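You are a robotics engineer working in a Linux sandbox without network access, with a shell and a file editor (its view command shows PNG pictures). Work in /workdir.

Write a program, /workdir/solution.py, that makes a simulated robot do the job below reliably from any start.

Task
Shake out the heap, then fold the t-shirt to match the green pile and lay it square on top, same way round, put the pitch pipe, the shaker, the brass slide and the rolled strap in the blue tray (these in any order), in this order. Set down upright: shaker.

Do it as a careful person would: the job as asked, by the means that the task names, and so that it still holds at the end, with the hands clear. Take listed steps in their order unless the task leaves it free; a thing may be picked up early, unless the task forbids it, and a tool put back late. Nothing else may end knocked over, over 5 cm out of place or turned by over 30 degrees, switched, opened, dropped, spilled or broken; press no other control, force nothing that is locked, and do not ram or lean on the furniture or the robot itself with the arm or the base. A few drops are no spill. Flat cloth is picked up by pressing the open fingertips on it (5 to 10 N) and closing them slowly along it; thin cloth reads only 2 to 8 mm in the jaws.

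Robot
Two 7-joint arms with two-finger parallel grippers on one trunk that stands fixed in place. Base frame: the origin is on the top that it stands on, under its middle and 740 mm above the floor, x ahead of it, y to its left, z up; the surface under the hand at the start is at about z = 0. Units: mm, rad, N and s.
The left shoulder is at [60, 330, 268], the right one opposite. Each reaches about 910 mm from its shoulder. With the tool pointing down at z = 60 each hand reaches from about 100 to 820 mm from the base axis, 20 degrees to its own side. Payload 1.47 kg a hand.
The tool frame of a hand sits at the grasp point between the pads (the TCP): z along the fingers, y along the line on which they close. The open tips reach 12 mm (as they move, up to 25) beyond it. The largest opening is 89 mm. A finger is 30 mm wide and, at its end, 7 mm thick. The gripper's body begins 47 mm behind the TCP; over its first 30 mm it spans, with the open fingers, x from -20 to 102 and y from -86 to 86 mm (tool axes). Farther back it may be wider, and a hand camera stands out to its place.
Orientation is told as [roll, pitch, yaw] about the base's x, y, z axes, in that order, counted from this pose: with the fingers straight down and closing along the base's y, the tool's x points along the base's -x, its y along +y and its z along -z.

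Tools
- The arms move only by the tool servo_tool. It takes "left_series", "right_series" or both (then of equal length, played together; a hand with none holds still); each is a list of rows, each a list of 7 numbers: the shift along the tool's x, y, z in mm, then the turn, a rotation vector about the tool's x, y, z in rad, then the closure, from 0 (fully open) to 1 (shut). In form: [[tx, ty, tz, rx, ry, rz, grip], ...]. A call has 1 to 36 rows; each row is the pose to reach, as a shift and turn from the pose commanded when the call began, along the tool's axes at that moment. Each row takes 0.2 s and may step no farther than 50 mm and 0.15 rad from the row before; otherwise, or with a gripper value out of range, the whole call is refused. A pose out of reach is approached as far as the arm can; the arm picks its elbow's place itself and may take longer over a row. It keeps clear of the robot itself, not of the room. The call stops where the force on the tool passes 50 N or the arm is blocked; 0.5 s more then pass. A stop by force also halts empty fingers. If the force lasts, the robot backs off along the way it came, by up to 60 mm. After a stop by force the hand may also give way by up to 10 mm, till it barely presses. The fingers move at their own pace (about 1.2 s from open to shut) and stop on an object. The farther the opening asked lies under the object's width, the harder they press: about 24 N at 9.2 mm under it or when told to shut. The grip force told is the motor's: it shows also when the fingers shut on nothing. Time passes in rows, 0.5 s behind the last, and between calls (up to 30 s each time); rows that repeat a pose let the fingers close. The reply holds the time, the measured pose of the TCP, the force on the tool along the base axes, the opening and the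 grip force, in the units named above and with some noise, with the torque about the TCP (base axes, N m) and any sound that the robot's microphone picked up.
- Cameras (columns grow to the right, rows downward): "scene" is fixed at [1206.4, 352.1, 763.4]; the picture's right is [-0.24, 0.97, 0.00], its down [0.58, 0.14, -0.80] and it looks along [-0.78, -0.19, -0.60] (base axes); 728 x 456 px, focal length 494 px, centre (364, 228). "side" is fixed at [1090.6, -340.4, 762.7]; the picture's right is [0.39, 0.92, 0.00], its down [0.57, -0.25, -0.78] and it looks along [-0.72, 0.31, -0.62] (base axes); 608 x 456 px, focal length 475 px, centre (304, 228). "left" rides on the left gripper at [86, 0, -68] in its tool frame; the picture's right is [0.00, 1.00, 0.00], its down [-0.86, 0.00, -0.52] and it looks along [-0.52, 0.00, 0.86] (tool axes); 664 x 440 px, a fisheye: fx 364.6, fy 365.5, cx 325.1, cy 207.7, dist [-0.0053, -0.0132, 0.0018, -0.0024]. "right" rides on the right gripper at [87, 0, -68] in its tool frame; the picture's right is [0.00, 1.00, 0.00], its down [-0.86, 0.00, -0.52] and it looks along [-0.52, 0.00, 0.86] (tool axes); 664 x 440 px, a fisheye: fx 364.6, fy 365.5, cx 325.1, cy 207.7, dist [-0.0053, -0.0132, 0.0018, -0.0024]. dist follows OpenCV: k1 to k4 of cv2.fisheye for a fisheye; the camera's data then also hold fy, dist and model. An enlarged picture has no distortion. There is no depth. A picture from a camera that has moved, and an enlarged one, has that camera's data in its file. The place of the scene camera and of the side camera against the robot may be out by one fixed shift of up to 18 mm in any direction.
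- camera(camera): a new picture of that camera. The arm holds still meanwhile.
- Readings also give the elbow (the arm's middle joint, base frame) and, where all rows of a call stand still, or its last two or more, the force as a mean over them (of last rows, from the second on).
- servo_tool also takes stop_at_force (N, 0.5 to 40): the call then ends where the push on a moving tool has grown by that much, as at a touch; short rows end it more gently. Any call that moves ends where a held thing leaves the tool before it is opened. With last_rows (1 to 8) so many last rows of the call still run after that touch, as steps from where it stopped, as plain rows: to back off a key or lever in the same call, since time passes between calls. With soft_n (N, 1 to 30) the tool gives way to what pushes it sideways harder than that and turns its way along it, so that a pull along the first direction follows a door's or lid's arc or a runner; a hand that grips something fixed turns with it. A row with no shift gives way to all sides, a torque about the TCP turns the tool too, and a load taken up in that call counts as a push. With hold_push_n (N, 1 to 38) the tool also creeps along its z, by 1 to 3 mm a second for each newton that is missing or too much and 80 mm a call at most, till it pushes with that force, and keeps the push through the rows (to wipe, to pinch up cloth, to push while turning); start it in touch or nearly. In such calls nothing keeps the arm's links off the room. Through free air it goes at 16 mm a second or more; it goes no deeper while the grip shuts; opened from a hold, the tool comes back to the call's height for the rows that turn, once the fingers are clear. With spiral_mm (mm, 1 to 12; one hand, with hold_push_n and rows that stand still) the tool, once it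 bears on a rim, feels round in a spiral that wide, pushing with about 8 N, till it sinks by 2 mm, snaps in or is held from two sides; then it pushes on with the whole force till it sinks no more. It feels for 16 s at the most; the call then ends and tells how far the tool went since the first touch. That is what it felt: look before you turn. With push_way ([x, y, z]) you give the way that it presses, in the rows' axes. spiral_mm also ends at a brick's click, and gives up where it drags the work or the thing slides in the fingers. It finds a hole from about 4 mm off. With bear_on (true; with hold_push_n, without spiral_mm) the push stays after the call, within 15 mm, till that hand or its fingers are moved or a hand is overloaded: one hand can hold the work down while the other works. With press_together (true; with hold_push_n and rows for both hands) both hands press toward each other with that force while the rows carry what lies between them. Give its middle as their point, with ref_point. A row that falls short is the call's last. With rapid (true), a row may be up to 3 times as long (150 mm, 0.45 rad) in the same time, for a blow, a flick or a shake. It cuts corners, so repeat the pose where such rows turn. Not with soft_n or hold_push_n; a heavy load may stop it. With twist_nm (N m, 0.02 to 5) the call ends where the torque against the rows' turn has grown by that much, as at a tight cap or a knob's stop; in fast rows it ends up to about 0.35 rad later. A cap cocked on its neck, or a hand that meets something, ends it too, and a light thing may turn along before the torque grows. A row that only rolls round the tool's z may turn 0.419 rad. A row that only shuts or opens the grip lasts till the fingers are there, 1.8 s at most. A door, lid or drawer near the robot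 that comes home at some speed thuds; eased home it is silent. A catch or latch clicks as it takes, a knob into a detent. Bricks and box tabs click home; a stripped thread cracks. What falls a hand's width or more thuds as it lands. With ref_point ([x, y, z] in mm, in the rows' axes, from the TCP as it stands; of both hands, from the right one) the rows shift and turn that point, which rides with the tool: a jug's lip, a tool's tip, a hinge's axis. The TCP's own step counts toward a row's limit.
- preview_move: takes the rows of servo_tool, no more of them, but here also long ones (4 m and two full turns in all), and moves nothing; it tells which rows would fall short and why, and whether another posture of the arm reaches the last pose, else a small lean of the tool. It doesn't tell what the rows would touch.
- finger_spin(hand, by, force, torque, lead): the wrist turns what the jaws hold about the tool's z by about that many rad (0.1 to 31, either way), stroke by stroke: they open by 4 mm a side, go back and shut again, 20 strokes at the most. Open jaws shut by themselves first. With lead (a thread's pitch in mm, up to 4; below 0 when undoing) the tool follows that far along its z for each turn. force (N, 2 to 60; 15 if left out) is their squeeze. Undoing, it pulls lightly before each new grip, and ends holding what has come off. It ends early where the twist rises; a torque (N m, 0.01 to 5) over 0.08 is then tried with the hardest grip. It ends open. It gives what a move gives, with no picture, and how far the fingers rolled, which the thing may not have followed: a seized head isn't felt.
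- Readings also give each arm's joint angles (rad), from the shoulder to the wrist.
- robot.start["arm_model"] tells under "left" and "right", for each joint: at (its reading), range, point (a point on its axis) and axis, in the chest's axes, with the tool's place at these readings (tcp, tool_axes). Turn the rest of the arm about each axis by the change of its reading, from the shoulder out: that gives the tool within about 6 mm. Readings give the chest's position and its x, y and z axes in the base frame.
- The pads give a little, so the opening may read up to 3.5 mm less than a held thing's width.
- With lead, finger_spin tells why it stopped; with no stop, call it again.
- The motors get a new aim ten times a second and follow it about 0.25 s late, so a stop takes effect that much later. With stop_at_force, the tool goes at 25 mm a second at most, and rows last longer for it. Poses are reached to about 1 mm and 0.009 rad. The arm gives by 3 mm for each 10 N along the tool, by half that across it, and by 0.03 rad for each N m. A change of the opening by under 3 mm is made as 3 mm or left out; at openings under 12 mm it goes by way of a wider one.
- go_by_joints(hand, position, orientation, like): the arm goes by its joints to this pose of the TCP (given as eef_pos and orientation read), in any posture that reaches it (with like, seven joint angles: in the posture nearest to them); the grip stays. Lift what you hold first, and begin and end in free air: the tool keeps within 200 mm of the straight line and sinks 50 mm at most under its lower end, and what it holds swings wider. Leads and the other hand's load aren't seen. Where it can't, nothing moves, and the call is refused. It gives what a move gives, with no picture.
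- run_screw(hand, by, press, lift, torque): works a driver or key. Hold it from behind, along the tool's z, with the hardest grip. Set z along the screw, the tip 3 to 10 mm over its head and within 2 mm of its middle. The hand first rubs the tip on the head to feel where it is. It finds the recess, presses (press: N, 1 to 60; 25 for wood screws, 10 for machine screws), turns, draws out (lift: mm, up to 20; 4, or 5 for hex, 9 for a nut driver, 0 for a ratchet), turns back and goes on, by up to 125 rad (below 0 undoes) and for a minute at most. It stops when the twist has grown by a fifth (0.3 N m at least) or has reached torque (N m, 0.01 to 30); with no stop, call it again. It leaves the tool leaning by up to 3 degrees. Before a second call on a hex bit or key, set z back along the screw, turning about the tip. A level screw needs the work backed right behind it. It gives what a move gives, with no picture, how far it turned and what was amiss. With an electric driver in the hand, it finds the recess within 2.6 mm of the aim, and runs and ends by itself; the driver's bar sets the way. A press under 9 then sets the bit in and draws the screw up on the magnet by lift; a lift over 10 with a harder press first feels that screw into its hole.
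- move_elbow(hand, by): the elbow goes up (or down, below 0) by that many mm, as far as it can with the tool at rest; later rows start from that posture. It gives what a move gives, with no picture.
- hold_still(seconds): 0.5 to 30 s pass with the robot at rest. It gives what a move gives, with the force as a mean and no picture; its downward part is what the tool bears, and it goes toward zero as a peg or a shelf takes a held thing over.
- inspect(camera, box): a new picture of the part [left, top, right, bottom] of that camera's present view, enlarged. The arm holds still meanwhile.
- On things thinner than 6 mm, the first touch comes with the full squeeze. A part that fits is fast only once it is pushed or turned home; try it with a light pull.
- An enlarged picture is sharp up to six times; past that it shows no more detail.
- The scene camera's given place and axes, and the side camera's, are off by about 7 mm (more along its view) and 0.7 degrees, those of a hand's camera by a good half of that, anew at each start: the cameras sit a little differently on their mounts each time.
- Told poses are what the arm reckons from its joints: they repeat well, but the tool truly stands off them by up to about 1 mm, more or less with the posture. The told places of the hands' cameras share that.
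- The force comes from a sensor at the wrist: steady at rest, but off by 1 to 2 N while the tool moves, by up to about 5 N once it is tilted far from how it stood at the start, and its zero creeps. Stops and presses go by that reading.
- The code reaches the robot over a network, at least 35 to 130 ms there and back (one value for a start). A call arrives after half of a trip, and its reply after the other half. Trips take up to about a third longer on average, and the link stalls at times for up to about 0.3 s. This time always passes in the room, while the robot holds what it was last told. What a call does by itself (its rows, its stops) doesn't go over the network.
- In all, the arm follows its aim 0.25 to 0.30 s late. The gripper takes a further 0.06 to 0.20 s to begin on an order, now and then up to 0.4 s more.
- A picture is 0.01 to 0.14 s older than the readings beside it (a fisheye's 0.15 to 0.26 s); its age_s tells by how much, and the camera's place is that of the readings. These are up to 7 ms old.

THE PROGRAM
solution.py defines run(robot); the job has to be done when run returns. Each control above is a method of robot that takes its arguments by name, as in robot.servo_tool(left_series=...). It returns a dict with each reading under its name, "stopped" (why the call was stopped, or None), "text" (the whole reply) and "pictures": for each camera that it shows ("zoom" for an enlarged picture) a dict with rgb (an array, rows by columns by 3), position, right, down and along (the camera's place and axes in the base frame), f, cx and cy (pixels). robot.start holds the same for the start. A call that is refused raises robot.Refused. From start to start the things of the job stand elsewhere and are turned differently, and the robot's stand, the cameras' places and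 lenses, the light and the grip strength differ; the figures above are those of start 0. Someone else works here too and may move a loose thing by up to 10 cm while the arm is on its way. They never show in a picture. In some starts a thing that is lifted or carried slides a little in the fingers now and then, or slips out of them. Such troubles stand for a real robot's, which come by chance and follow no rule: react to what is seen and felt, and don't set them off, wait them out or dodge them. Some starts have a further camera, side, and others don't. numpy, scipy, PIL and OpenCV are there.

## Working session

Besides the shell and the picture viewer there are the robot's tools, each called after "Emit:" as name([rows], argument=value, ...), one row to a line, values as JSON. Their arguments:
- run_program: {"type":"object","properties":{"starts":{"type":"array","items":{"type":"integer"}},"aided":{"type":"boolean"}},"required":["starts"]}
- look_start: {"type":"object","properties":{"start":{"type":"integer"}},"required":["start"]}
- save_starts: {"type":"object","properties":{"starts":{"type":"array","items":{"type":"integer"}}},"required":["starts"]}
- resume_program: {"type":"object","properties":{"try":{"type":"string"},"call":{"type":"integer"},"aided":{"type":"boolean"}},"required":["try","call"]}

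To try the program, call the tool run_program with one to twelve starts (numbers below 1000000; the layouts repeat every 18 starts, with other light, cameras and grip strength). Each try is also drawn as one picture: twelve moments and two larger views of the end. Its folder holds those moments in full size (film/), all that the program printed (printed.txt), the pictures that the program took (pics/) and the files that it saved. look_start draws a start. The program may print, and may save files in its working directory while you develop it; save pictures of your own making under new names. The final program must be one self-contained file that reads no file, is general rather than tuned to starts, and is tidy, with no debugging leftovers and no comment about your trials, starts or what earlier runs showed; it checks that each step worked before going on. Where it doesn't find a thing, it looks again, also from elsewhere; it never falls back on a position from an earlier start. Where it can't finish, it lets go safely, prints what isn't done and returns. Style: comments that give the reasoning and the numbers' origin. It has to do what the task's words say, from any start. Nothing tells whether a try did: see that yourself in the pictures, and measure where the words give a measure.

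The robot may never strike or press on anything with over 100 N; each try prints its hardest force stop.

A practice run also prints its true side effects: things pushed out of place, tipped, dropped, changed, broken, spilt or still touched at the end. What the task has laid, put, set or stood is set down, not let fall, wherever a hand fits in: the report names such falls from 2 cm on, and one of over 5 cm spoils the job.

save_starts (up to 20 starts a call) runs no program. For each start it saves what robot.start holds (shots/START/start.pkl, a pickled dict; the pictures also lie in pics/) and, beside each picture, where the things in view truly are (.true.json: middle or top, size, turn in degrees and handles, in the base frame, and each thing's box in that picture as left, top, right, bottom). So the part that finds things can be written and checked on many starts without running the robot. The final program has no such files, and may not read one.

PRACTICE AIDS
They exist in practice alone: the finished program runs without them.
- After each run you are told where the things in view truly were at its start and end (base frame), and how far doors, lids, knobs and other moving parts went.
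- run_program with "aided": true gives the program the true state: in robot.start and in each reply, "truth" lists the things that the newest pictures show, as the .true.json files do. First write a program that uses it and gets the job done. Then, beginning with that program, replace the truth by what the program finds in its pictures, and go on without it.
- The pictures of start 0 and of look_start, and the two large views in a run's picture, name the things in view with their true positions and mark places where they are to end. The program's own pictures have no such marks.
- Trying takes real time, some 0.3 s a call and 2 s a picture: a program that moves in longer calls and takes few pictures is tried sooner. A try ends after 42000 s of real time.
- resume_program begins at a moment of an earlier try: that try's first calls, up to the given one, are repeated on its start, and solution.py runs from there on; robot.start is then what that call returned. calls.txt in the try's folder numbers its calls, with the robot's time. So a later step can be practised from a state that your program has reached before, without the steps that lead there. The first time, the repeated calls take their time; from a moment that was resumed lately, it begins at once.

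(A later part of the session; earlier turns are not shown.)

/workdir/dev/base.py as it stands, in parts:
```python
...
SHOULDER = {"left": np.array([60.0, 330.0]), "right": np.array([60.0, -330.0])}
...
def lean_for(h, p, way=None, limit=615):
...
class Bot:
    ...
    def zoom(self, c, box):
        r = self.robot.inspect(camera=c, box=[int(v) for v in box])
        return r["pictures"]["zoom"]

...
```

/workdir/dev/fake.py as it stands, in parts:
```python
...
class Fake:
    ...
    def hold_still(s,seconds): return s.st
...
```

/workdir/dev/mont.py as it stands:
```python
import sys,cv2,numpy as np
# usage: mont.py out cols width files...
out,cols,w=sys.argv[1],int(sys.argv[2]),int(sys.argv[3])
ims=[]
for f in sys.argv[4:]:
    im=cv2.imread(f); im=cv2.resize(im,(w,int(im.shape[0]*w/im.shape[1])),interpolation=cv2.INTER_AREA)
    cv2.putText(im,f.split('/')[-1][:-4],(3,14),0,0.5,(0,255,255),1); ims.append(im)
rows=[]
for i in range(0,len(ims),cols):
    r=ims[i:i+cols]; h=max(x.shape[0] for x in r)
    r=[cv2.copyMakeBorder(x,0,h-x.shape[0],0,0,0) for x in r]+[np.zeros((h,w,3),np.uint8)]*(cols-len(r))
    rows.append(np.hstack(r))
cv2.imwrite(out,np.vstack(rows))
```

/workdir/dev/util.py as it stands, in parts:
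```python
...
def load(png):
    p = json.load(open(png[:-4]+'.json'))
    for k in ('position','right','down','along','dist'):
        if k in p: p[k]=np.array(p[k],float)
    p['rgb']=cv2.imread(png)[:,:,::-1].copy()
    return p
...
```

View /workdir/viz/m2.png

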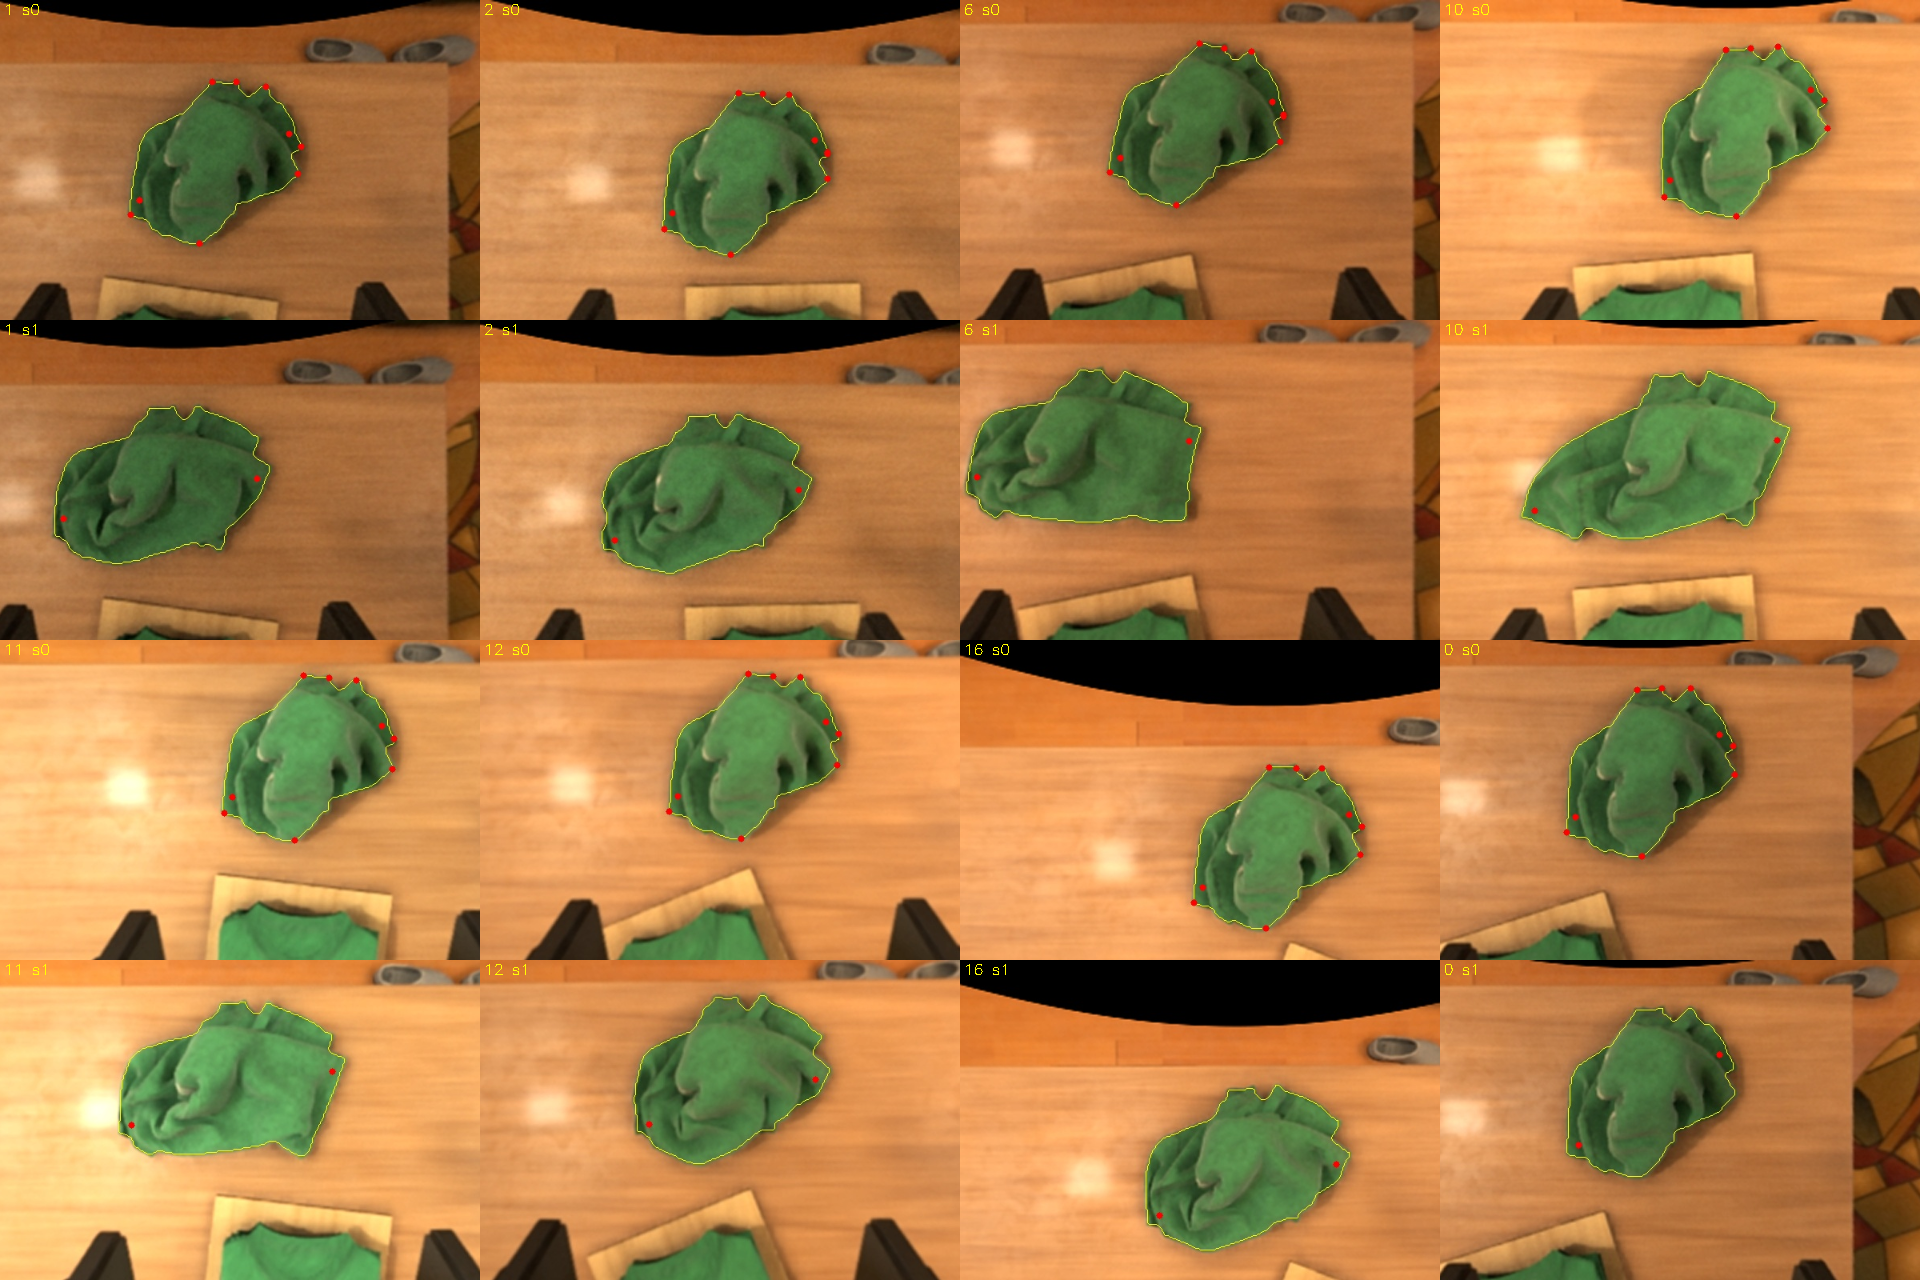

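```bash
cd /workdir && cp solution.py dev/sol_batch2.py && cat dev/base.py > solution.py && cat >> solution.py <<'E'
def run(robot):
    print('begin', time.strftime('%H:%M:%S'))
    robot.hold_still(seconds=5)
    print('end', time.strftime('%H:%M:%S'))
E
cat runs/006_start4/calls.txt | cut -c1-120; ls runs/006_start4/pics | grep zoom.png; python3 dev/mont.py viz/m1.png 3 600 $(for n in 0 3 4 5 7; do ls runs/006_start$n/pics/*zoom.png | tail -1; done) $(ls runs/006_start4/pics/*zoom.png | head -1)
```

```text
1 3.0 s servo_tool
2 3.1 s camera
3 3.3 s camera
4 4.8 s servo_tool
5 5.0 s camera
6 5.1 s inspect
7 6.7 s servo_tool
8 6.9 s camera
9 10.5 s servo_tool
10 12.0 s servo_tool
11 14.8 s servo_tool
12 15.0 s camera
13 15.2 s camera
14 20.0 s servo_tool
15 22.5 s servo_tool
16 22.6 s camera
17 24.4 s servo_tool
18 24.5 s camera
19 28.6 s servo_tool
20 30.5 s servo_tool
21 31.7 s servo_tool
22 34.8 s servo_tool
23 35.0 s camera
24 38.1 s servo_tool
25 39.5 s servo_tool
26 45.2 s servo_tool
27 45.4 s camera
28 45.5 s camera
29 49.6 s servo_tool
30 49.7 s camera
31 49.9 s camera
32 51.5 s servo_tool
33 51.7 s camera
34 51.9 s camera
35 56.3 s servo_tool
36 56.4 s camera
37 57.9 s servo_tool
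38 59.2 s servo_tool
39 61.9 s servo_tool
40 62.0 s camera
41 62.2 s inspect
006_zoom.png
048_zoom.png
```

Emit:
resume_program(try="006_start4", call=1)

```text
start 4: the program ran to its end; ended at 9 s after 1 calls; force stops 0; side effects: none; picture: runs/007_start4/film.png
truly, at the start (base frame, mm): green t-shirt middle [633.0, -293.0, 34.0], its own corners (two of the hem, then the upper outer ends) [[564.0, -286.0, 2.0], [620.0, -292.0, 1.0], [652.0, -389.0, 1.0], [581.0, -206.0, 5.0]], the middle of its top edge [723.0, -306.0, 2.0], 21% lying open; pitch pipe middle [228.0, 506.0, 9.0], turned -77.0 degrees; lesson box top [439.0, 499.0, 4.0], turned -90.0 degrees; shaker middle [239.0, 416.0, 26.0], turned -61.0 degrees; brass slide middle [305.0, 524.0, 25.0], turned -86.0 degrees; rolled strap middle [309.0, 445.0, 20.0], turned -87.0 degrees; folded green t-shirt middle [335.0, -202.0, 39.0], turned -110.0 degrees; folded green t-shirt middle [333.0, -196.0, 18.0], turned -112.0 degrees; shirt board middle [333.0, -198.0, 4.0], turned -111.0 degrees
truly, at the end (base frame, mm): green t-shirt middle [633.0, -293.0, 34.0], its own corners (two of the hem, then the upper outer ends) [[564.0, -286.0, 2.0], [620.0, -292.0, 1.0], [652.0, -389.0, 1.0], [581.0, -206.0, 5.0]], the middle of its top edge [723.0, -306.0, 2.0], 21% lying open; pitch pipe middle [228.0, 506.0, 9.0], turned -77.0 degrees; lesson box top [439.0, 499.0, 4.0], turned -90.0 degrees; shaker middle [239.0, 416.0, 26.0], turned -61.0 degrees; brass slide middle [305.0, 524.0, 25.0], turned -86.0 degrees; rolled strap middle [309.0, 445.0, 20.0], turned -87.0 degrees
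begin 01:21:32
end 01:21:50
```

Emit:
resume_program(try="006_start0", call=1)

```text
start 0: the program ran to its end; ended at 8 s after 1 calls; force stops 0; side effects: none; picture: runs/008_start0/film.png
truly, at the start (base frame, mm): green t-shirt middle [620.0, -365.0, 34.0], its own corners (two of the hem, then the upper outer ends) [[551.0, -367.0, 2.0], [607.0, -366.0, 1.0], [652.0, -457.0, 1.0], [558.0, -285.0, 5.0]], the middle of its top edge [712.0, -367.0, 2.0], 21% lying open; pitch pipe middle [236.0, 471.0, 9.0], turned -90.0 degrees; lesson box top [454.0, 429.0, 4.0], turned -92.0 degrees; shaker middle [219.0, 401.0, 26.0], turned -100.0 degrees; brass slide middle [298.0, 468.0, 25.0], turned -85.0 degrees; rolled strap middle [320.0, 366.0, 20.0], turned -90.0 degrees; folded green t-shirt middle [318.0, -247.0, 39.0], turned -71.0 degrees; folded green t-shirt middle [316.0, -242.0, 18.0], turned -74.0 degrees; shirt board middle [314.0, -245.0, 4.0], turned -73.0 degrees
truly, at the end (base frame, mm): green t-shirt middle [620.0, -365.0, 34.0], its own corners (two of the hem, then the upper outer ends) [[551.0, -367.0, 2.0], [607.0, -366.0, 1.0], [652.0, -457.0, 1.0], [558.0, -285.0, 5.0]], the middle of its top edge [712.0, -367.0, 2.0], 21% lying open; pitch pipe middle [236.0, 471.0, 9.0], turned -90.0 degrees; lesson box top [454.0, 429.0, 4.0], turned -92.0 degrees; shaker middle [219.0, 401.0, 26.0], turned -100.0 degrees; brass slide middle [298.0, 468.0, 25.0], turned -85.0 degrees; rolled strap middle [320.0, 366.0, 20.0], turned -90.0 degrees
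begin 01:23:53
end 01:24:15
```

View /workdir/viz/m1.png

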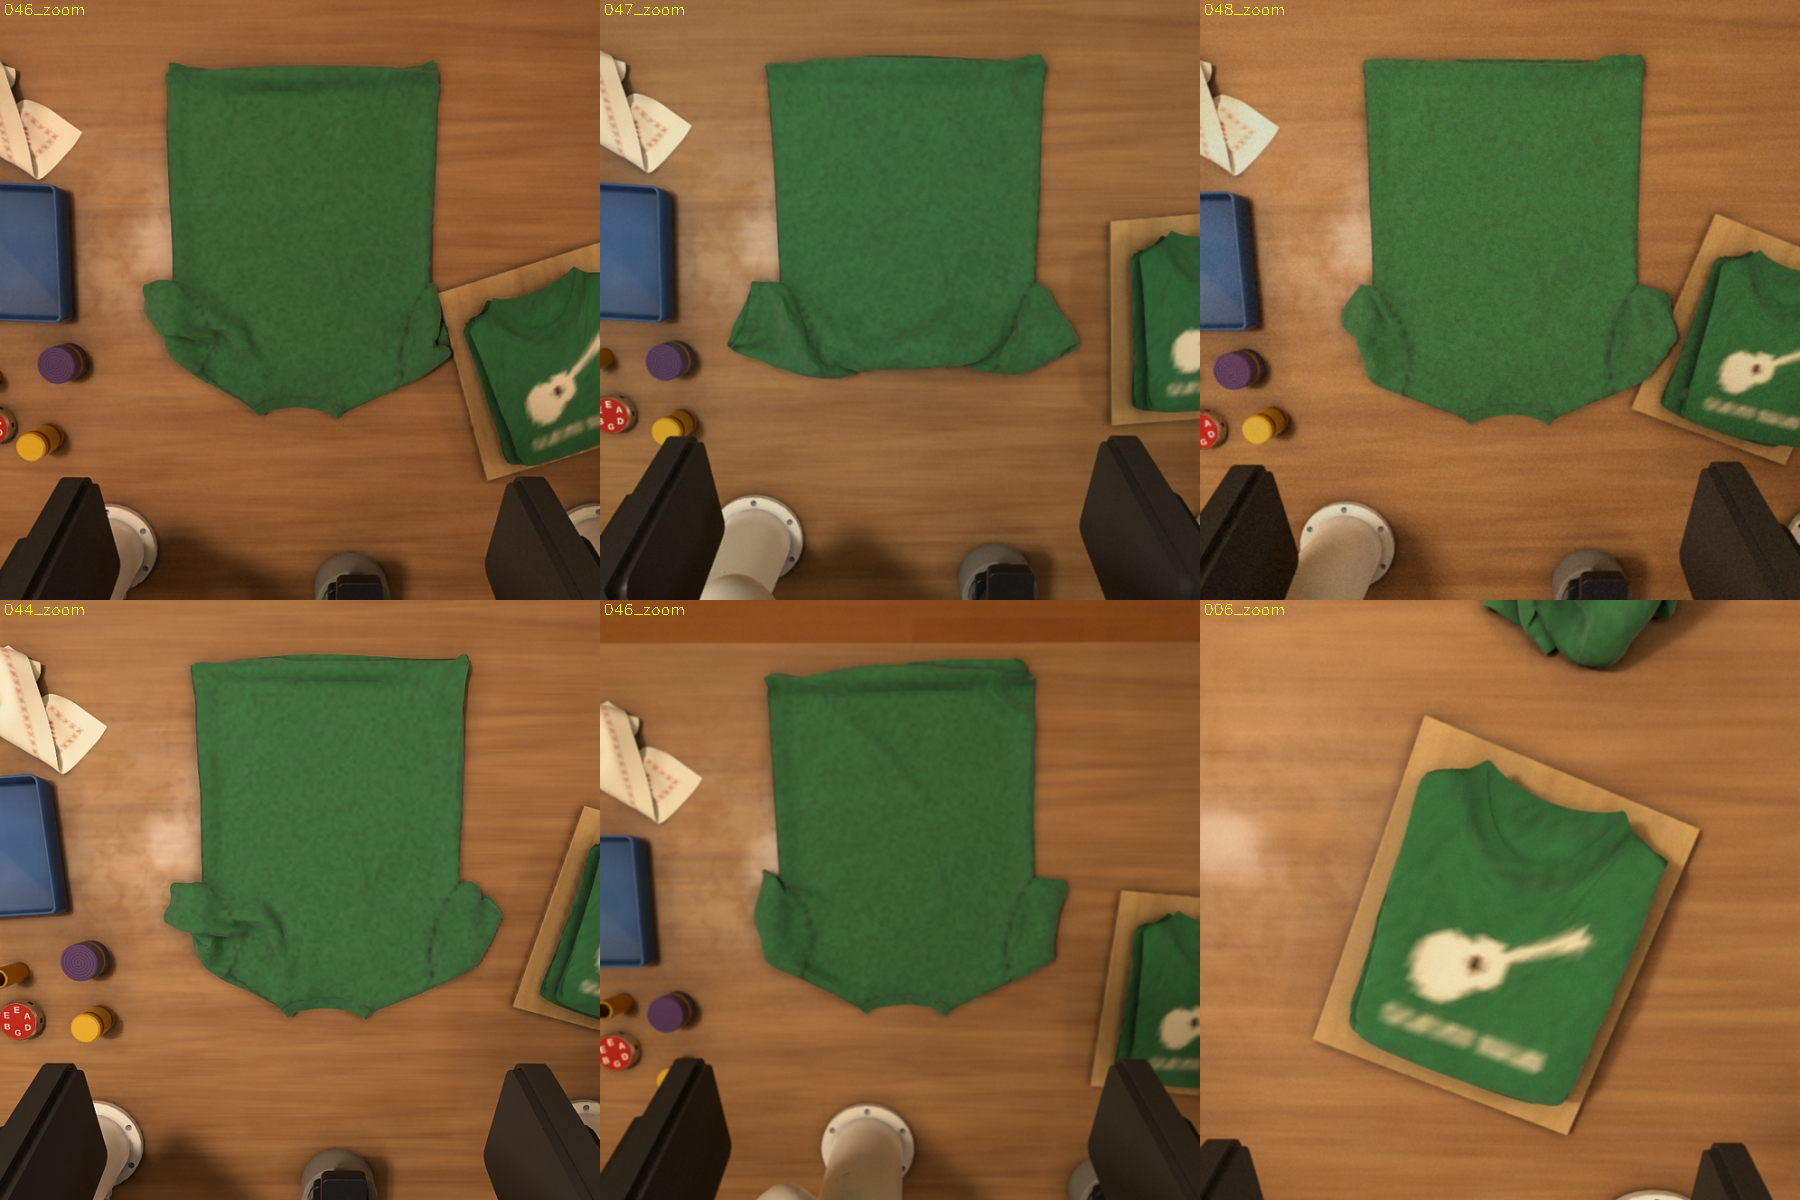

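```bash
cd /workdir && python3 - <<'E'
import cv2,numpy as np,glob
rows=[]
for n in (0,4,5,7):
    f=sorted(glob.glob(f'runs/006_start{n}/pics/*zoom.png'))[-1]
    im=cv2.imread(f); H=im.shape[0]
    c=im[int(.42*H):int(.74*H),int(.2*H):int(.88*H)].astype(np.float32)
    g=c[...,1]; m=np.median(g)
    c=np.clip((c-0.55*m)*(200/(0.6*m))*0.8,0,255).astype(np.uint8)
    c=cv2.resize(c,(960,452),interpolation=cv2.INTER_CUBIC); cv2.putText(c,str(n),(3,14),0,0.5,(0,0,0),2); rows.append(c)
cv2.imwrite('viz/m1.png',np.vstack([np.hstack(rows[:2]),np.hstack(rows[2:])])); print(H)
E
ls runs/006_start4/pics/*.png | xargs -n1 basename | tr '\n' ' '; for n in 3 4 5 7; do grep "TRUTH scene" runs/006_start$n/log.txt | tail -3; echo; done
```

```text
664
000_left.png 000_right.png 000_scene.png 000_side.png 002_left.png 003_right.png 005_right.png 006_zoom.png 009_right.png 014_left.png 015_right.png 019_scene.png 021_scene.png 027_left.png 033_left.png 034_right.png 036_scene.png 037_side.png 039_scene.png 040_side.png 042_scene.png 047_left.png 048_zoom.png   TRUTH scene [[512.0, 265.0, 123.0], [505.0, -37.0, 133.0], [533.0, -115.0, 408.0], [523.0, 365.0, 399.0]] [527.0, 117.0, 316.0] 419.0 0.16
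  TRUTH scene [[332.0, 283.0, 456.0], [338.0, -29.0, 460.0], [351.0, -57.0, 123.0], [370.0, 299.0, 126.0]] [353.0, 120.0, 53.0] 470.0 0.12
  TRUTH scene [[650.0, 283.0, 13.0], [657.0, -30.0, 19.0], [330.0, -83.0, 3.0], [329.0, 341.0, 4.0]] [330.0, 116.0, 8.0] 38.0 0.84

  TRUTH scene [[332.0, 273.0, 459.0], [341.0, -36.0, 462.0], [372.0, -55.0, 114.0], [365.0, 296.0, 145.0]] [342.0, 108.0, 49.0] 473.0 0.11
  TRUTH scene [[332.0, 273.0, 470.0], [341.0, -36.0, 472.0], [358.0, -65.0, 121.0], [360.0, 287.0, 146.0]] [323.0, 110.0, 57.0] 483.0 0.13
  TRUTH scene [[651.0, 273.0, 15.0], [660.0, -36.0, 17.0], [348.0, -73.0, 7.0], [354.0, 269.0, 12.0]] [242.0, 109.0, 2.0] 34.0 0.95

  TRUTH scene [[515.0, 151.0, 122.0], [516.0, -149.0, 133.0], [532.0, -233.0, 399.0], [518.0, 256.0, 391.0]] [512.0, 10.0, 325.0] 426.0 0.16
  TRUTH scene [[331.0, 172.0, 455.0], [335.0, -139.0, 465.0], [361.0, -157.0, 110.0], [334.0, 180.0, 160.0]] [311.0, 19.0, 54.0] 469.0 0.16
  TRUTH scene [[650.0, 173.0, 10.0], [654.0, -141.0, 20.0], [358.0, -172.0, 1.0], [388.0, 193.0, 9.0]] [250.0, 14.0, 2.0] 34.0 0.9

  TRUTH scene [[513.0, 300.0, 109.0], [515.0, 3.0, 123.0], [520.0, -78.0, 399.0], [532.0, 411.0, 402.0]] [544.0, 170.0, 337.0] 419.0 0.17
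  TRUTH scene [[344.0, 439.0, 452.0], [349.0, 144.0, 449.0], [351.0, 143.0, 119.0], [328.0, 459.0, 143.0]] [320.0, 297.0, 65.0] 468.0 0.13
  TRUTH scene [[662.0, 441.0, 7.0], [672.0, 139.0, 9.0], [362.0, 130.0, 1.0], [381.0, 441.0, 1.0]] [261.0, 278.0, 2.0] 30.0 0.88
```

View /workdir/viz/m1.png

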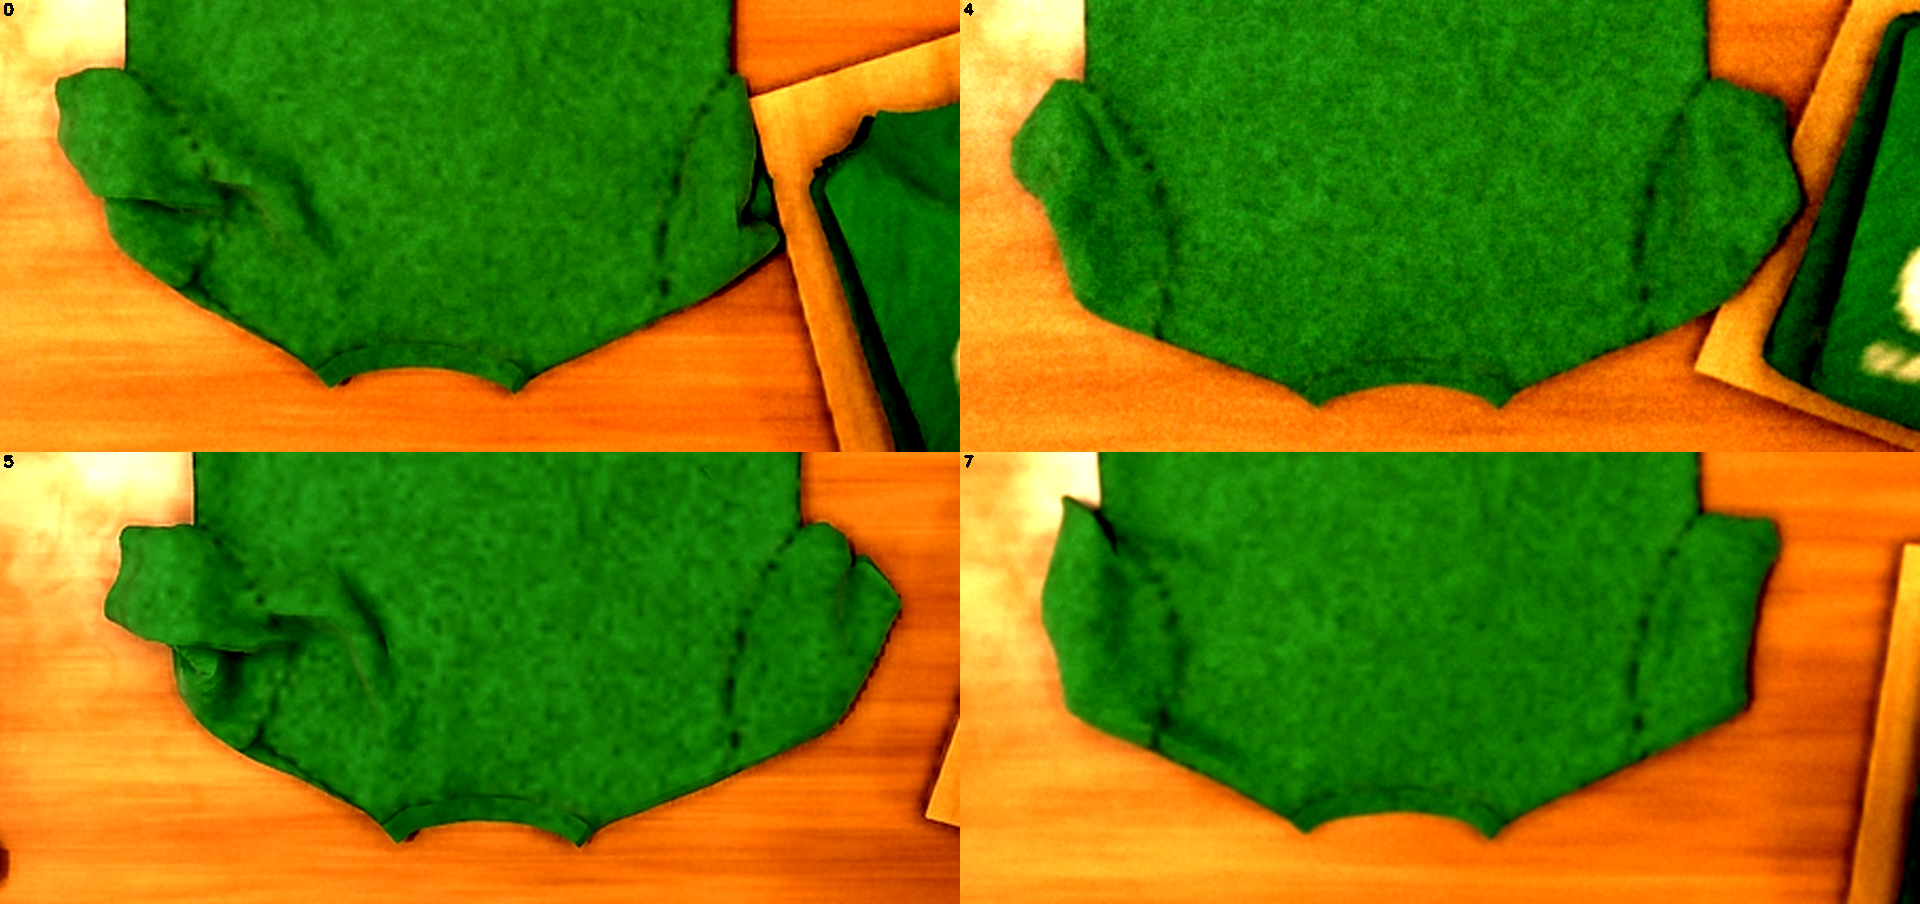

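```bash
cd /workdir && for n in 0 3 4 5 7 10 16; do echo == $n; grep -B1 -E " n=1 " runs/006_start$n/log.txt | grep -v '^--' | sed 's/stops so far.*//' | cut -c1-190; done | grep -v TRUTH | head -70; python3 - <<'E'
import json,glob,numpy as np,sys
sys.path.insert(0,'dev')
from base import *
for n in range(18):
    T={}
    for f in glob.glob(f'shots/{n}/pics/*.true.json'):
        for t in json.load(open(f))['things']: T.setdefault(t['name'],t)
    s=T['green t-shirt']; c=np.array(s['centre'][:2]); nk=np.array(s['neck'][:2])
    a=np.arctan2(*(nk-c)[::-1])-np.arctan2(-2,92); R=np.array([[np.cos(a),-np.sin(a)],[np.sin(a),np.cos(a)]])
    L=c+R@np.array([545-620,-268+365])
    print(n,L.round(),round(np.linalg.norm(L-SHOULDER['left'])),[round(float(np.hypot(*lean_for('left',[*L,20],limit=l))),2) for l in (622,635,645)], T['folded green t-shirt']['centre'][:2],T['folded green t-shirt']['yaw']+90, T['lesson box']['top'][:2])
E
```

```text
== 0
  t=12.3 dt=2.2 wall=161 n=4  l:[542.6, -267.4, 29.0] e=1 F[-0.3, 0.4, 0.4] w=27.7 r:[662.0, -451.2, 29.3] e=5 F[-0.3, 0.1, 6.0] w=27.7
  t=17.9 dt=5.6 wall=539 n=1  l:[542.6, -267.4, 29.3] e=1 F[0.0, 0.1, -0.1] w=1.4 r:[661.6, -449.8, 28.3] e=4 F[-0.6, 1.1, 4.9] w=2.9
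  t=31.5 dt=4.0 wall=279 n=16  l:[338.5, 294.5, 50.1] e=17 F[-0.5, 0.4, -0.6] w=1.4 r:[358.7, -142.9, 75.4] e=47 F[-2.8, 0.8, 4.0] w=2.5 
  t=34.0 dt=2.5 wall=182 n=1  l:[339.7, 293.4, 50.4] e=2 F[0.0, 0.1, 0.2] w=35.6 r:[358.4, -142.9, 75.7] e=0 F[-0.5, 0.2, -0.3] w=35.6 
  t=41.8 dt=1.5 wall=44 n=4  l:[603.6, 184.6, 27.4] e=4 F[-1.2, -0.5, 6.5] w=28.1 r:[594.6, -74.9, 27.7] e=5 F[-0.6, -1.3, 6.7] w=28.1 
  t=47.4 dt=5.6 wall=432 n=1  l:[604.1, 184.6, 27.3] e=4 F[-1.2, 0.0, 5.5] w=3.6 r:[594.6, -74.4, 27.5] e=4 F[-0.2, 0.1, 6.4] w=4.0 
  t=57.5 dt=2.3 wall=76 n=1  l:[651.2, 202.0, 35.6] e=1 F[-0.2, 0.3, -0.1] w=35.6 r:[652.0, -62.4, 34.4] e=3 F[-0.2, 0.0, -0.3] w=35.3 
== 3
  t=10.2 dt=1.4 wall=57 n=4  l:[580.8, -158.1, 29.2] e=4 F[-0.7, 1.0, 4.0] w=27.7 r:[675.3, -342.7, 28.9] e=4 F[-1.0, 0.1, 5.8] w=27.7
  t=15.8 dt=5.6 wall=678 n=1  l:[580.4, -158.5, 29.5] e=4 F[-0.3, -1.0, 3.6] w=4.3 r:[675.6, -341.4, 28.4] e=4 F[0.4, 1.2, 4.1] w=2.3
  t=29.9 dt=4.7 wall=302 n=16  l:[330.5, 342.3, 41.0] e=3 F[0.1, -0.5, -0.2] w=2.3 r:[332.2, -90.4, 39.9] e=2 F[0.0, 0.0, -0.5] w=2.3
  t=32.2 dt=2.3 wall=133 n=1  l:[328.4, 341.6, 40.9] e=2 F[0.5, -0.4, -0.2] w=35.3 r:[331.0, -90.7, 39.8] e=1 F[0.2, 0.2, -0.3] w=35.6
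  t=39.6 dt=1.5 wall=37 n=4  l:[619.1, 247.0, 27.3] e=3 F[-0.3, -0.6, 4.3] w=28.4 r:[611.2, -18.3, 27.0] e=3 F[-1.2, 0.5, 4.8] w=28.4
  t=41.6 dt=2.0 wall=145 n=1  l:[619.3, 247.0, 27.1] e=3 F[-0.8, -0.3, 5.6] w=4.0 r:[610.9, -17.9, 27.1] e=3 F[-0.2, 0.3, 3.2] w=2.3
  t=53.1 dt=1.5 wall=42 n=1  l:[648.4, 260.1, 37.9] e=2 F[-0.3, -0.1, -0.4] w=35.3 r:[650.6, -8.8, 38.2] e=1 F[-0.2, 0.1, -0.5] w=35.6
== 4
  t=12.0 dt=1.5 wall=101 n=4  l:[566.3, -195.0, 29.7] e=3 F[0.2, 0.5, 0.7] w=28.5 r:[656.1, -377.7, 31.3] e=7 F[-2.5, 0.0, 10.0] w=28.5
  t=14.8 dt=2.8 wall=335 n=1  l:[566.2, -195.0, 28.8] e=2 F[-0.1, 0.5, 2.3] w=3.3 r:[656.6, -375.7, 30.3] e=7 F[-1.0, 1.8, 7.9] w=1.5
  t=28.6 dt=4.2 wall=322 n=16  l:[341.3, 337.4, 49.2] e=15 F[0.2, -0.7, 0.1] w=2.7 r:[341.5, -96.0, 53.3] e=18 F[-0.5, 0.3, 3.0] w=1.5 
  t=30.5 dt=1.9 wall=123 n=1  l:[341.6, 337.6, 49.4] e=0 F[0.0, 0.3, 0.0] w=35.7 r:[342.0, -96.0, 53.0] e=1 F[1.0, -0.2, 1.4] w=36.0 
  t=39.5 dt=1.4 wall=38 n=4  l:[569.2, 312.4, 27.4] e=3 F[-0.6, 0.2, 4.4] w=28.5 r:[581.9, 45.7, 27.0] e=3 F[-0.8, -1.0, 5.9] w=28.5 
  t=45.2 dt=5.7 wall=444 n=1  l:[568.8, 312.1, 27.4] e=3 F[0.5, 0.1, 3.1] w=3.3 r:[581.2, 46.7, 27.3] e=3 F[-0.4, 0.4, 3.7] w=2.1 
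  t=57.9 dt=1.6 wall=59 n=1  l:[650.8, 257.1, 36.4] e=1 F[0.2, 0.3, -0.1] w=35.1 r:[650.4, -13.9, 35.5] e=1 F[0.1, 0.0, -0.1] w=35.1 
== 5
  t=10.5 dt=1.6 wall=61 n=4  l:[558.7, -285.1, 28.8] e=1 F[0.4, -0.8, 0.4] w=28.0 r:[679.4, -472.6, 28.0] e=4 F[-1.2, 0.0, 3.6] w=28.4
  t=13.2 dt=2.7 wall=257 n=1  l:[558.6, -285.0, 28.8] e=1 F[0.3, -0.8, 0.4] w=2.0 r:[679.2, -472.1, 27.8] e=3 F[-0.5, 0.5, 3.4] w=2.8
  t=26.9 dt=3.8 wall=262 n=16  l:[328.4, 234.6, 40.9] e=3 F[-0.1, -0.2, 0.4] w=2.0 r:[329.4, -199.9, 40.0] e=2 F[-0.3, 0.0, -0.1] w=2.8
  t=29.0 dt=2.1 wall=139 n=1  l:[328.9, 235.6, 40.7] e=4 F[0.0, -0.1, 0.0] w=36.0 r:[329.9, -199.8, 40.7] e=2 F[-0.1, 0.2, -0.1] w=35.6
  t=36.0 dt=1.3 wall=38 n=4  l:[616.8, 137.8, 26.7] e=3 F[-0.5, 0.0, 4.7] w=28.0 r:[606.7, -129.1, 27.5] e=3 F[-0.8, -0.4, 3.7] w=28.0
  t=41.6 dt=5.6 wall=605 n=1  l:[616.8, 137.8, 26.7] e=3 F[0.2, -0.4, 3.9] w=4.0 r:[606.5, -128.8, 27.3] e=3 F[-1.5, 0.0, 4.1] w=2.8
  t=51.6 dt=1.4 wall=35 n=1  l:[648.2, 153.5, 35.3] e=3 F[-0.1, 0.0, 0.1] w=35.2 r:[650.0, -118.8, 36.6] e=2 F[-0.1, 0.1, 0.2] w=35.6
== 7
  t=12.4 dt=1.5 wall=93 n=4  l:[523.0, 24.6, 29.2] e=5 F[-1.7, -0.8, 8.2] w=28.5 r:[612.8, -158.8, 27.4] e=3 F[-0.9, -0.1, 4.5] w=28.1
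  t=14.1 dt=1.7 wall=157 n=1  l:[523.4, 24.6, 29.6] e=6 F[-0.9, -1.2, 8.6] w=2.0 r:[613.1, -158.5, 27.5] e=3 F[-0.7, 0.9, 4.3] w=2.3
  t=27.6 dt=4.2 wall=303 n=16  l:[282.8, 492.9, 41.0] e=2 F[0.4, 0.1, -0.2] w=2.0 r:[283.2, 60.2, 39.5] e=3 F[0.3, 0.2, 0.2] w=2.3
  t=29.1 dt=1.5 wall=103 n=1  l:[283.1, 493.0, 41.1] e=1 F[0.1, 0.3, -0.2] w=35.9 r:[283.6, 60.7, 39.6] e=2 F[0.0, 0.0, 0.0] w=35.5
  t=38.0 dt=1.5 wall=50 n=4  l:[566.2, 387.2, 27.8] e=3 F[-1.6, 0.2, 6.2] w=28.5 r:[556.5, 127.2, 27.7] e=3 F[-1.2, -0.3, 5.9] w=28.1
  t=43.7 dt=5.7 wall=593 n=1  l:[566.5, 387.4, 27.9] e=3 F[0.4, 0.3, 5.8] w=3.9 r:[556.6, 127.7, 27.7] e=3 F[0.3, 0.1, 5.9] w=2.7
  t=55.4 dt=2.5 wall=61 n=1  l:[648.5, 410.2, 36.6] e=1 F[0.1, 0.1, -0.2] w=35.9 r:[649.2, 145.0, 34.8] e=2 F[0.2, -0.3, 0.9] w=35.5
== 10
  t=9.6 dt=1.4 wall=88 n=4  r:[555.0, -389.6, 29.4] e=5 F[-1.7, -1.8, 8.8] w=28.8
  t=11.0 dt=1.4 wall=106 n=1  r:[555.7, -389.7, 29.5] e=5 F[-0.4, -2.2, 8.4] w=2.5
  t=12.8 dt=1.8 wall=122 n=5  r:[553.3, -224.2, 34.4] e=1 F[0.6, -1.3, 0.5] w=2.5
  t=14.2 dt=1.4 wall=90 n=1  r:[553.5, -223.8, 34.2] e=0 F[0.1, -0.8, -0.2] w=35.2
  t=23.1 dt=2.2 wall=123 n=4  l:[537.4, -216.7, 27.4] e=1 F[0.1, -0.2, 1.1] w=28.0 r:[630.4, -521.5, 30.1] e=6 F[-1.5, -0.4, 7.3] w=28.0
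  t=25.1 dt=2.0 wall=203 n=1  l:[537.6, -216.5, 27.4] e=1 F[0.4, -0.2, 0.8] w=2.8 r:[630.3, -521.9, 29.5] e=5 F[-0.4, -0.3, 6.1] w=3.2
  t=37.2 dt=4.2 wall=291 n=16  l:[343.2, 136.7, 51.1] e=17 F[0.4, -2.0, 0.4] w=2.8 r:[359.9, -294.0, 72.7] e=44 F[-0.7, 1.0, -0.1] w=2.8 
  t=39.4 dt=2.2 wall=94 n=1  l:[343.6, 136.5, 51.4] e=1 F[-0.1, -0.3, 0.3] w=35.5 r:[360.6, -293.0, 73.0] e=1 F[-0.3, -0.9, 0.1] w=35.5 
  t=46.8 dt=1.4 wall=38 n=4  l:[603.7, 12.8, 26.8] e=8 F[-6.9, 23.3, 4.7] w=29.5 r:[664.3, -183.6, 32.1] e=13 F[3.4, -24.2, 13.5] w=27.5 
  t=48.2 dt=1.4 wall=94 n=1  l:[606.4, 18.9, 27.0] e=14 F[-6.7, 30.7, 7.1] w=2.5 r:[664.9, -180.3, 31.7] e=11 F[5.2, -32.6, 22.8] w=2.5 
  t=57.7 dt=1.6 wall=70 n=1  l:[648.6, 22.7, 28.4] e=2 F[3.8, 8.8, -6.4] w=35.5 r:[648.5, -185.1, 35.3] e=2 F[-4.0, -9.9, 7.3] w=35.5 
== 16
  t=10.4 dt=1.4 wall=84 n=4  r:[471.3, -406.3, 29.3] e=5 F[-2.3, -1.8, 12.3] w=28.5
  t=16.0 dt=5.6 wall=521 n=1  r:[472.7, -407.4, 29.7] e=7 F[-0.6, -2.3, 11.9] w=3.1
  t=17.3 dt=1.3 wall=104 n=3  r:[469.6, -334.4, 34.4] e=0 F[0.2, 0.2, 0.9] w=2.8
  t=18.7 dt=1.4 wall=102 n=1  r:[469.5, -334.3, 34.3] e=0 F[0.1, 0.2, 0.3] w=35.6
  t=28.6 dt=2.2 wall=150 n=4  l:[454.0, -342.5, 29.4] e=1 F[0.3, 0.0, 0.6] w=28.5 r:[526.2, -570.5, 30.0] e=6 F[-1.8, 2.2, 10.8] w=27.9
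  t=34.2 dt=5.6 wall=683 n=1  l:[454.1, -342.6, 29.5] e=1 F[0.4, -0.4, 1.2] w=2.5 r:[527.5, -570.5, 29.8] e=6 F[0.4, 2.1, 9.7] w=2.8
  t=52.0 dt=3.7 wall=166 n=15  l:[229.3, 32.4, 40.5] e=2 F[0.0, -2.3, 0.1] w=2.5 r:[237.4, -394.7, 48.1] e=11 F[0.1, 2.8, 0.2] w=2.5 right hand out of reach, approached as far as the arm can
  t=53.4 dt=1.4 wall=61 n=1  l:[228.8, 33.4, 40.0] e=3 F[0.3, 0.0, 0.0] w=35.3 r:[238.0, -395.7, 48.5] e=1 F[0.0, -0.2, 0.1] w=35.6
  t=61.0 dt=1.4 wall=18 n=4  l:[477.0, -128.0, 25.8] e=9 F[-5.5, 27.9, 5.6] w=29.1 r:[526.0, -331.4, 30.5] e=14 F[3.2, -28.5, 9.4] w=27.6
  t=62.0 dt=1.0 wall=24 n=1  l:[474.3, -131.8, 26.4] e=6 F[-1.0, 0.0, 4.0] w=10.8 r:[526.7, -330.6, 30.9] e=14 F[-0.7, 2.4, -0.9] w=6.5 
  t=71.2 dt=1.5 wall=35 n=1  l:[591.6, -69.0, 28.1] e=1 F[3.2, 5.7, -2.5] w=36.0 r:[592.4, -282.3, 33.1] e=6 F[-3.4, -4.9, 3.4] w=36.0 
0 [ 545. -268.] 770 [0.32, 0.26, 0.22] [318.0, -247.0] 19.0 [454.0, 429.0]Traceback (most recent call last):
  File "<stdin>", line 11, in <module>
KeyError: 'folded green t-shirt'
```

```bash
cd /workdir && python3 - <<'E'
import json,glob,numpy as np,sys
sys.path.insert(0,'dev')
from base import *
for n in range(18):
    T={}
    for f in glob.glob(f'shots/{n}/pics/*.true.json'):
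        for t in json.load(open(f))['things']: T.setdefault(t['name'],t)
    s=T['green t-shirt']; c=np.array(s['centre'][:2]); nk=np.array(s['neck'][:2])
    a=np.arctan2(*(nk-c)[::-1])-np.arctan2(-2,92); R=np.array([[np.cos(a),-np.sin(a)],[np.sin(a),np.cos(a)]])
    L=c+R@np.array([545-620,-268+365])
    p=T.get('folded green t-shirt',{'centre':[0,0],'yaw':-90})
    lo=min(T[k]['centre'][1] for k in ('shaker','rolled strap') if k in T)
    print(n,L.round(),round(np.linalg.norm(L-SHOULDER['left'])),[round(float(np.hypot(*lean_for('left',[*L,20],limit=l))),2) for l in (622,635,645)],'pile', p['centre'][:2],p['yaw']+90,'tray', T['lesson box']['top'][:2],'things',lo)
E
python3 - <<'E'
import cv2,glob,numpy as np
fs=[sorted(glob.glob(f'/workdir/runs/006_start{n}/s2.jpg'))[0] for n in (0,3,4,5,7,1,2,6,10,11,12,16)]
lanes=(71,121,121,14,278,26,-120,36,-81,-77,-8,-182)
r=[]
for f,l in zip(fs,lanes):
    im=cv2.imread(f); c=850-l
    im=im[0:640,c-370:c+370].copy(); im=cv2.resize(im,None,fx=.62,fy=.62,interpolation=cv2.INTER_AREA); cv2.putText(im,f.split('/')[-2],(3,14),0,0.5,(0,255,255),1); r.append(im)
cv2.imwrite('/workdir/viz/m1.png',np.vstack([np.hstack(r[i:i+4]) for i in (0,4,8)]))
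E
```

```text
0 [ 545. -268.] 770 [0.32, 0.26, 0.22] pile [318.0, -247.0] 19.0 tray [454.0, 429.0] things 366.0
1 [ 514. -267.] 750 [0.24, 0.18, 0.12] pile [0, 0] 0 tray [398.0, 416.0] things 321.0
2 [ 491. -326.] 785 [0.4, 0.34, 0.28] pile [0, 0] 0 tray [400.0, 269.0] things 175.0
3 [ 573. -152.] 704 [0.04, 0.0, 0.0] pile [363.0, -249.0] 5.0 tray [446.0, 490.0] things 420.0
4 [ 570. -188.] 727 [0.12, 0.08, 0.04] pile [335.0, -202.0] -20.0 tray [439.0, 499.0] things 416.0
5 [ 560. -286.] 793 [0.44, 0.38, 0.32] pile [0, 0] 0 tray [452.0, 422.0] things 312.0
6 [ 568. -288.] 800 [0.5, 0.42, 0.36] pile [315.0, -309.0] 12.0 tray [455.0, 425.0] things 331.0
7 [502.  36.] 531 [0.0, 0.0, 0.0] pile [275.0, -93.0] -4.0 tray [395.0, 679.0] things 573.0
8 [ 577. -217.] 753 [0.24, 0.18, 0.14] pile [373.0, -261.0] 1.0 tray [444.0, 458.0] things 378.0
9 [ 566. -283.] 795 [0.46, 0.38, 0.34] pile [315.0, -446.0] -20.0 tray [455.0, 287.0] things 234.0
10 [ 538. -383.] 859 [1.0, 1.0, 0.76] pile [330.0, -397.0] 6.0 tray [445.0, 314.0] things 214.0
11 [ 569. -379.] 873 [1.0, 1.0, 1.0] pile [0, 0] 0 tray [450.0, 324.0] things 221.0
12 [ 564. -339.] 837 [0.8, 0.66, 0.58] pile [0, 0] 0 tray [448.0, 352.0] things 287.0
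13 [ 575. -290.] 806 [0.52, 0.44, 0.4] pile [0, 0] 0 tray [443.0, 391.0] things 330.0
14 [ 545. -295.] 791 [0.44, 0.36, 0.32] pile [0, 0] 0 tray [447.0, 392.0] things 313.0
15 [521. -63.] 606 [0.0, 0.0, 0.0] pile [305.0, -212.0] -2.0 tray [397.0, 525.0] things 487.0
16 [ 455. -394.] 825 [0.66, 0.56, 0.5] pile [0, 0] 0 tray [347.0, 190.0] things 113.0
17 [572. -95.] 666 [0.0, 0.0, 0.0] pile [345.0, -246.0] 9.0 tray [448.0, 488.0] things 414.0
```

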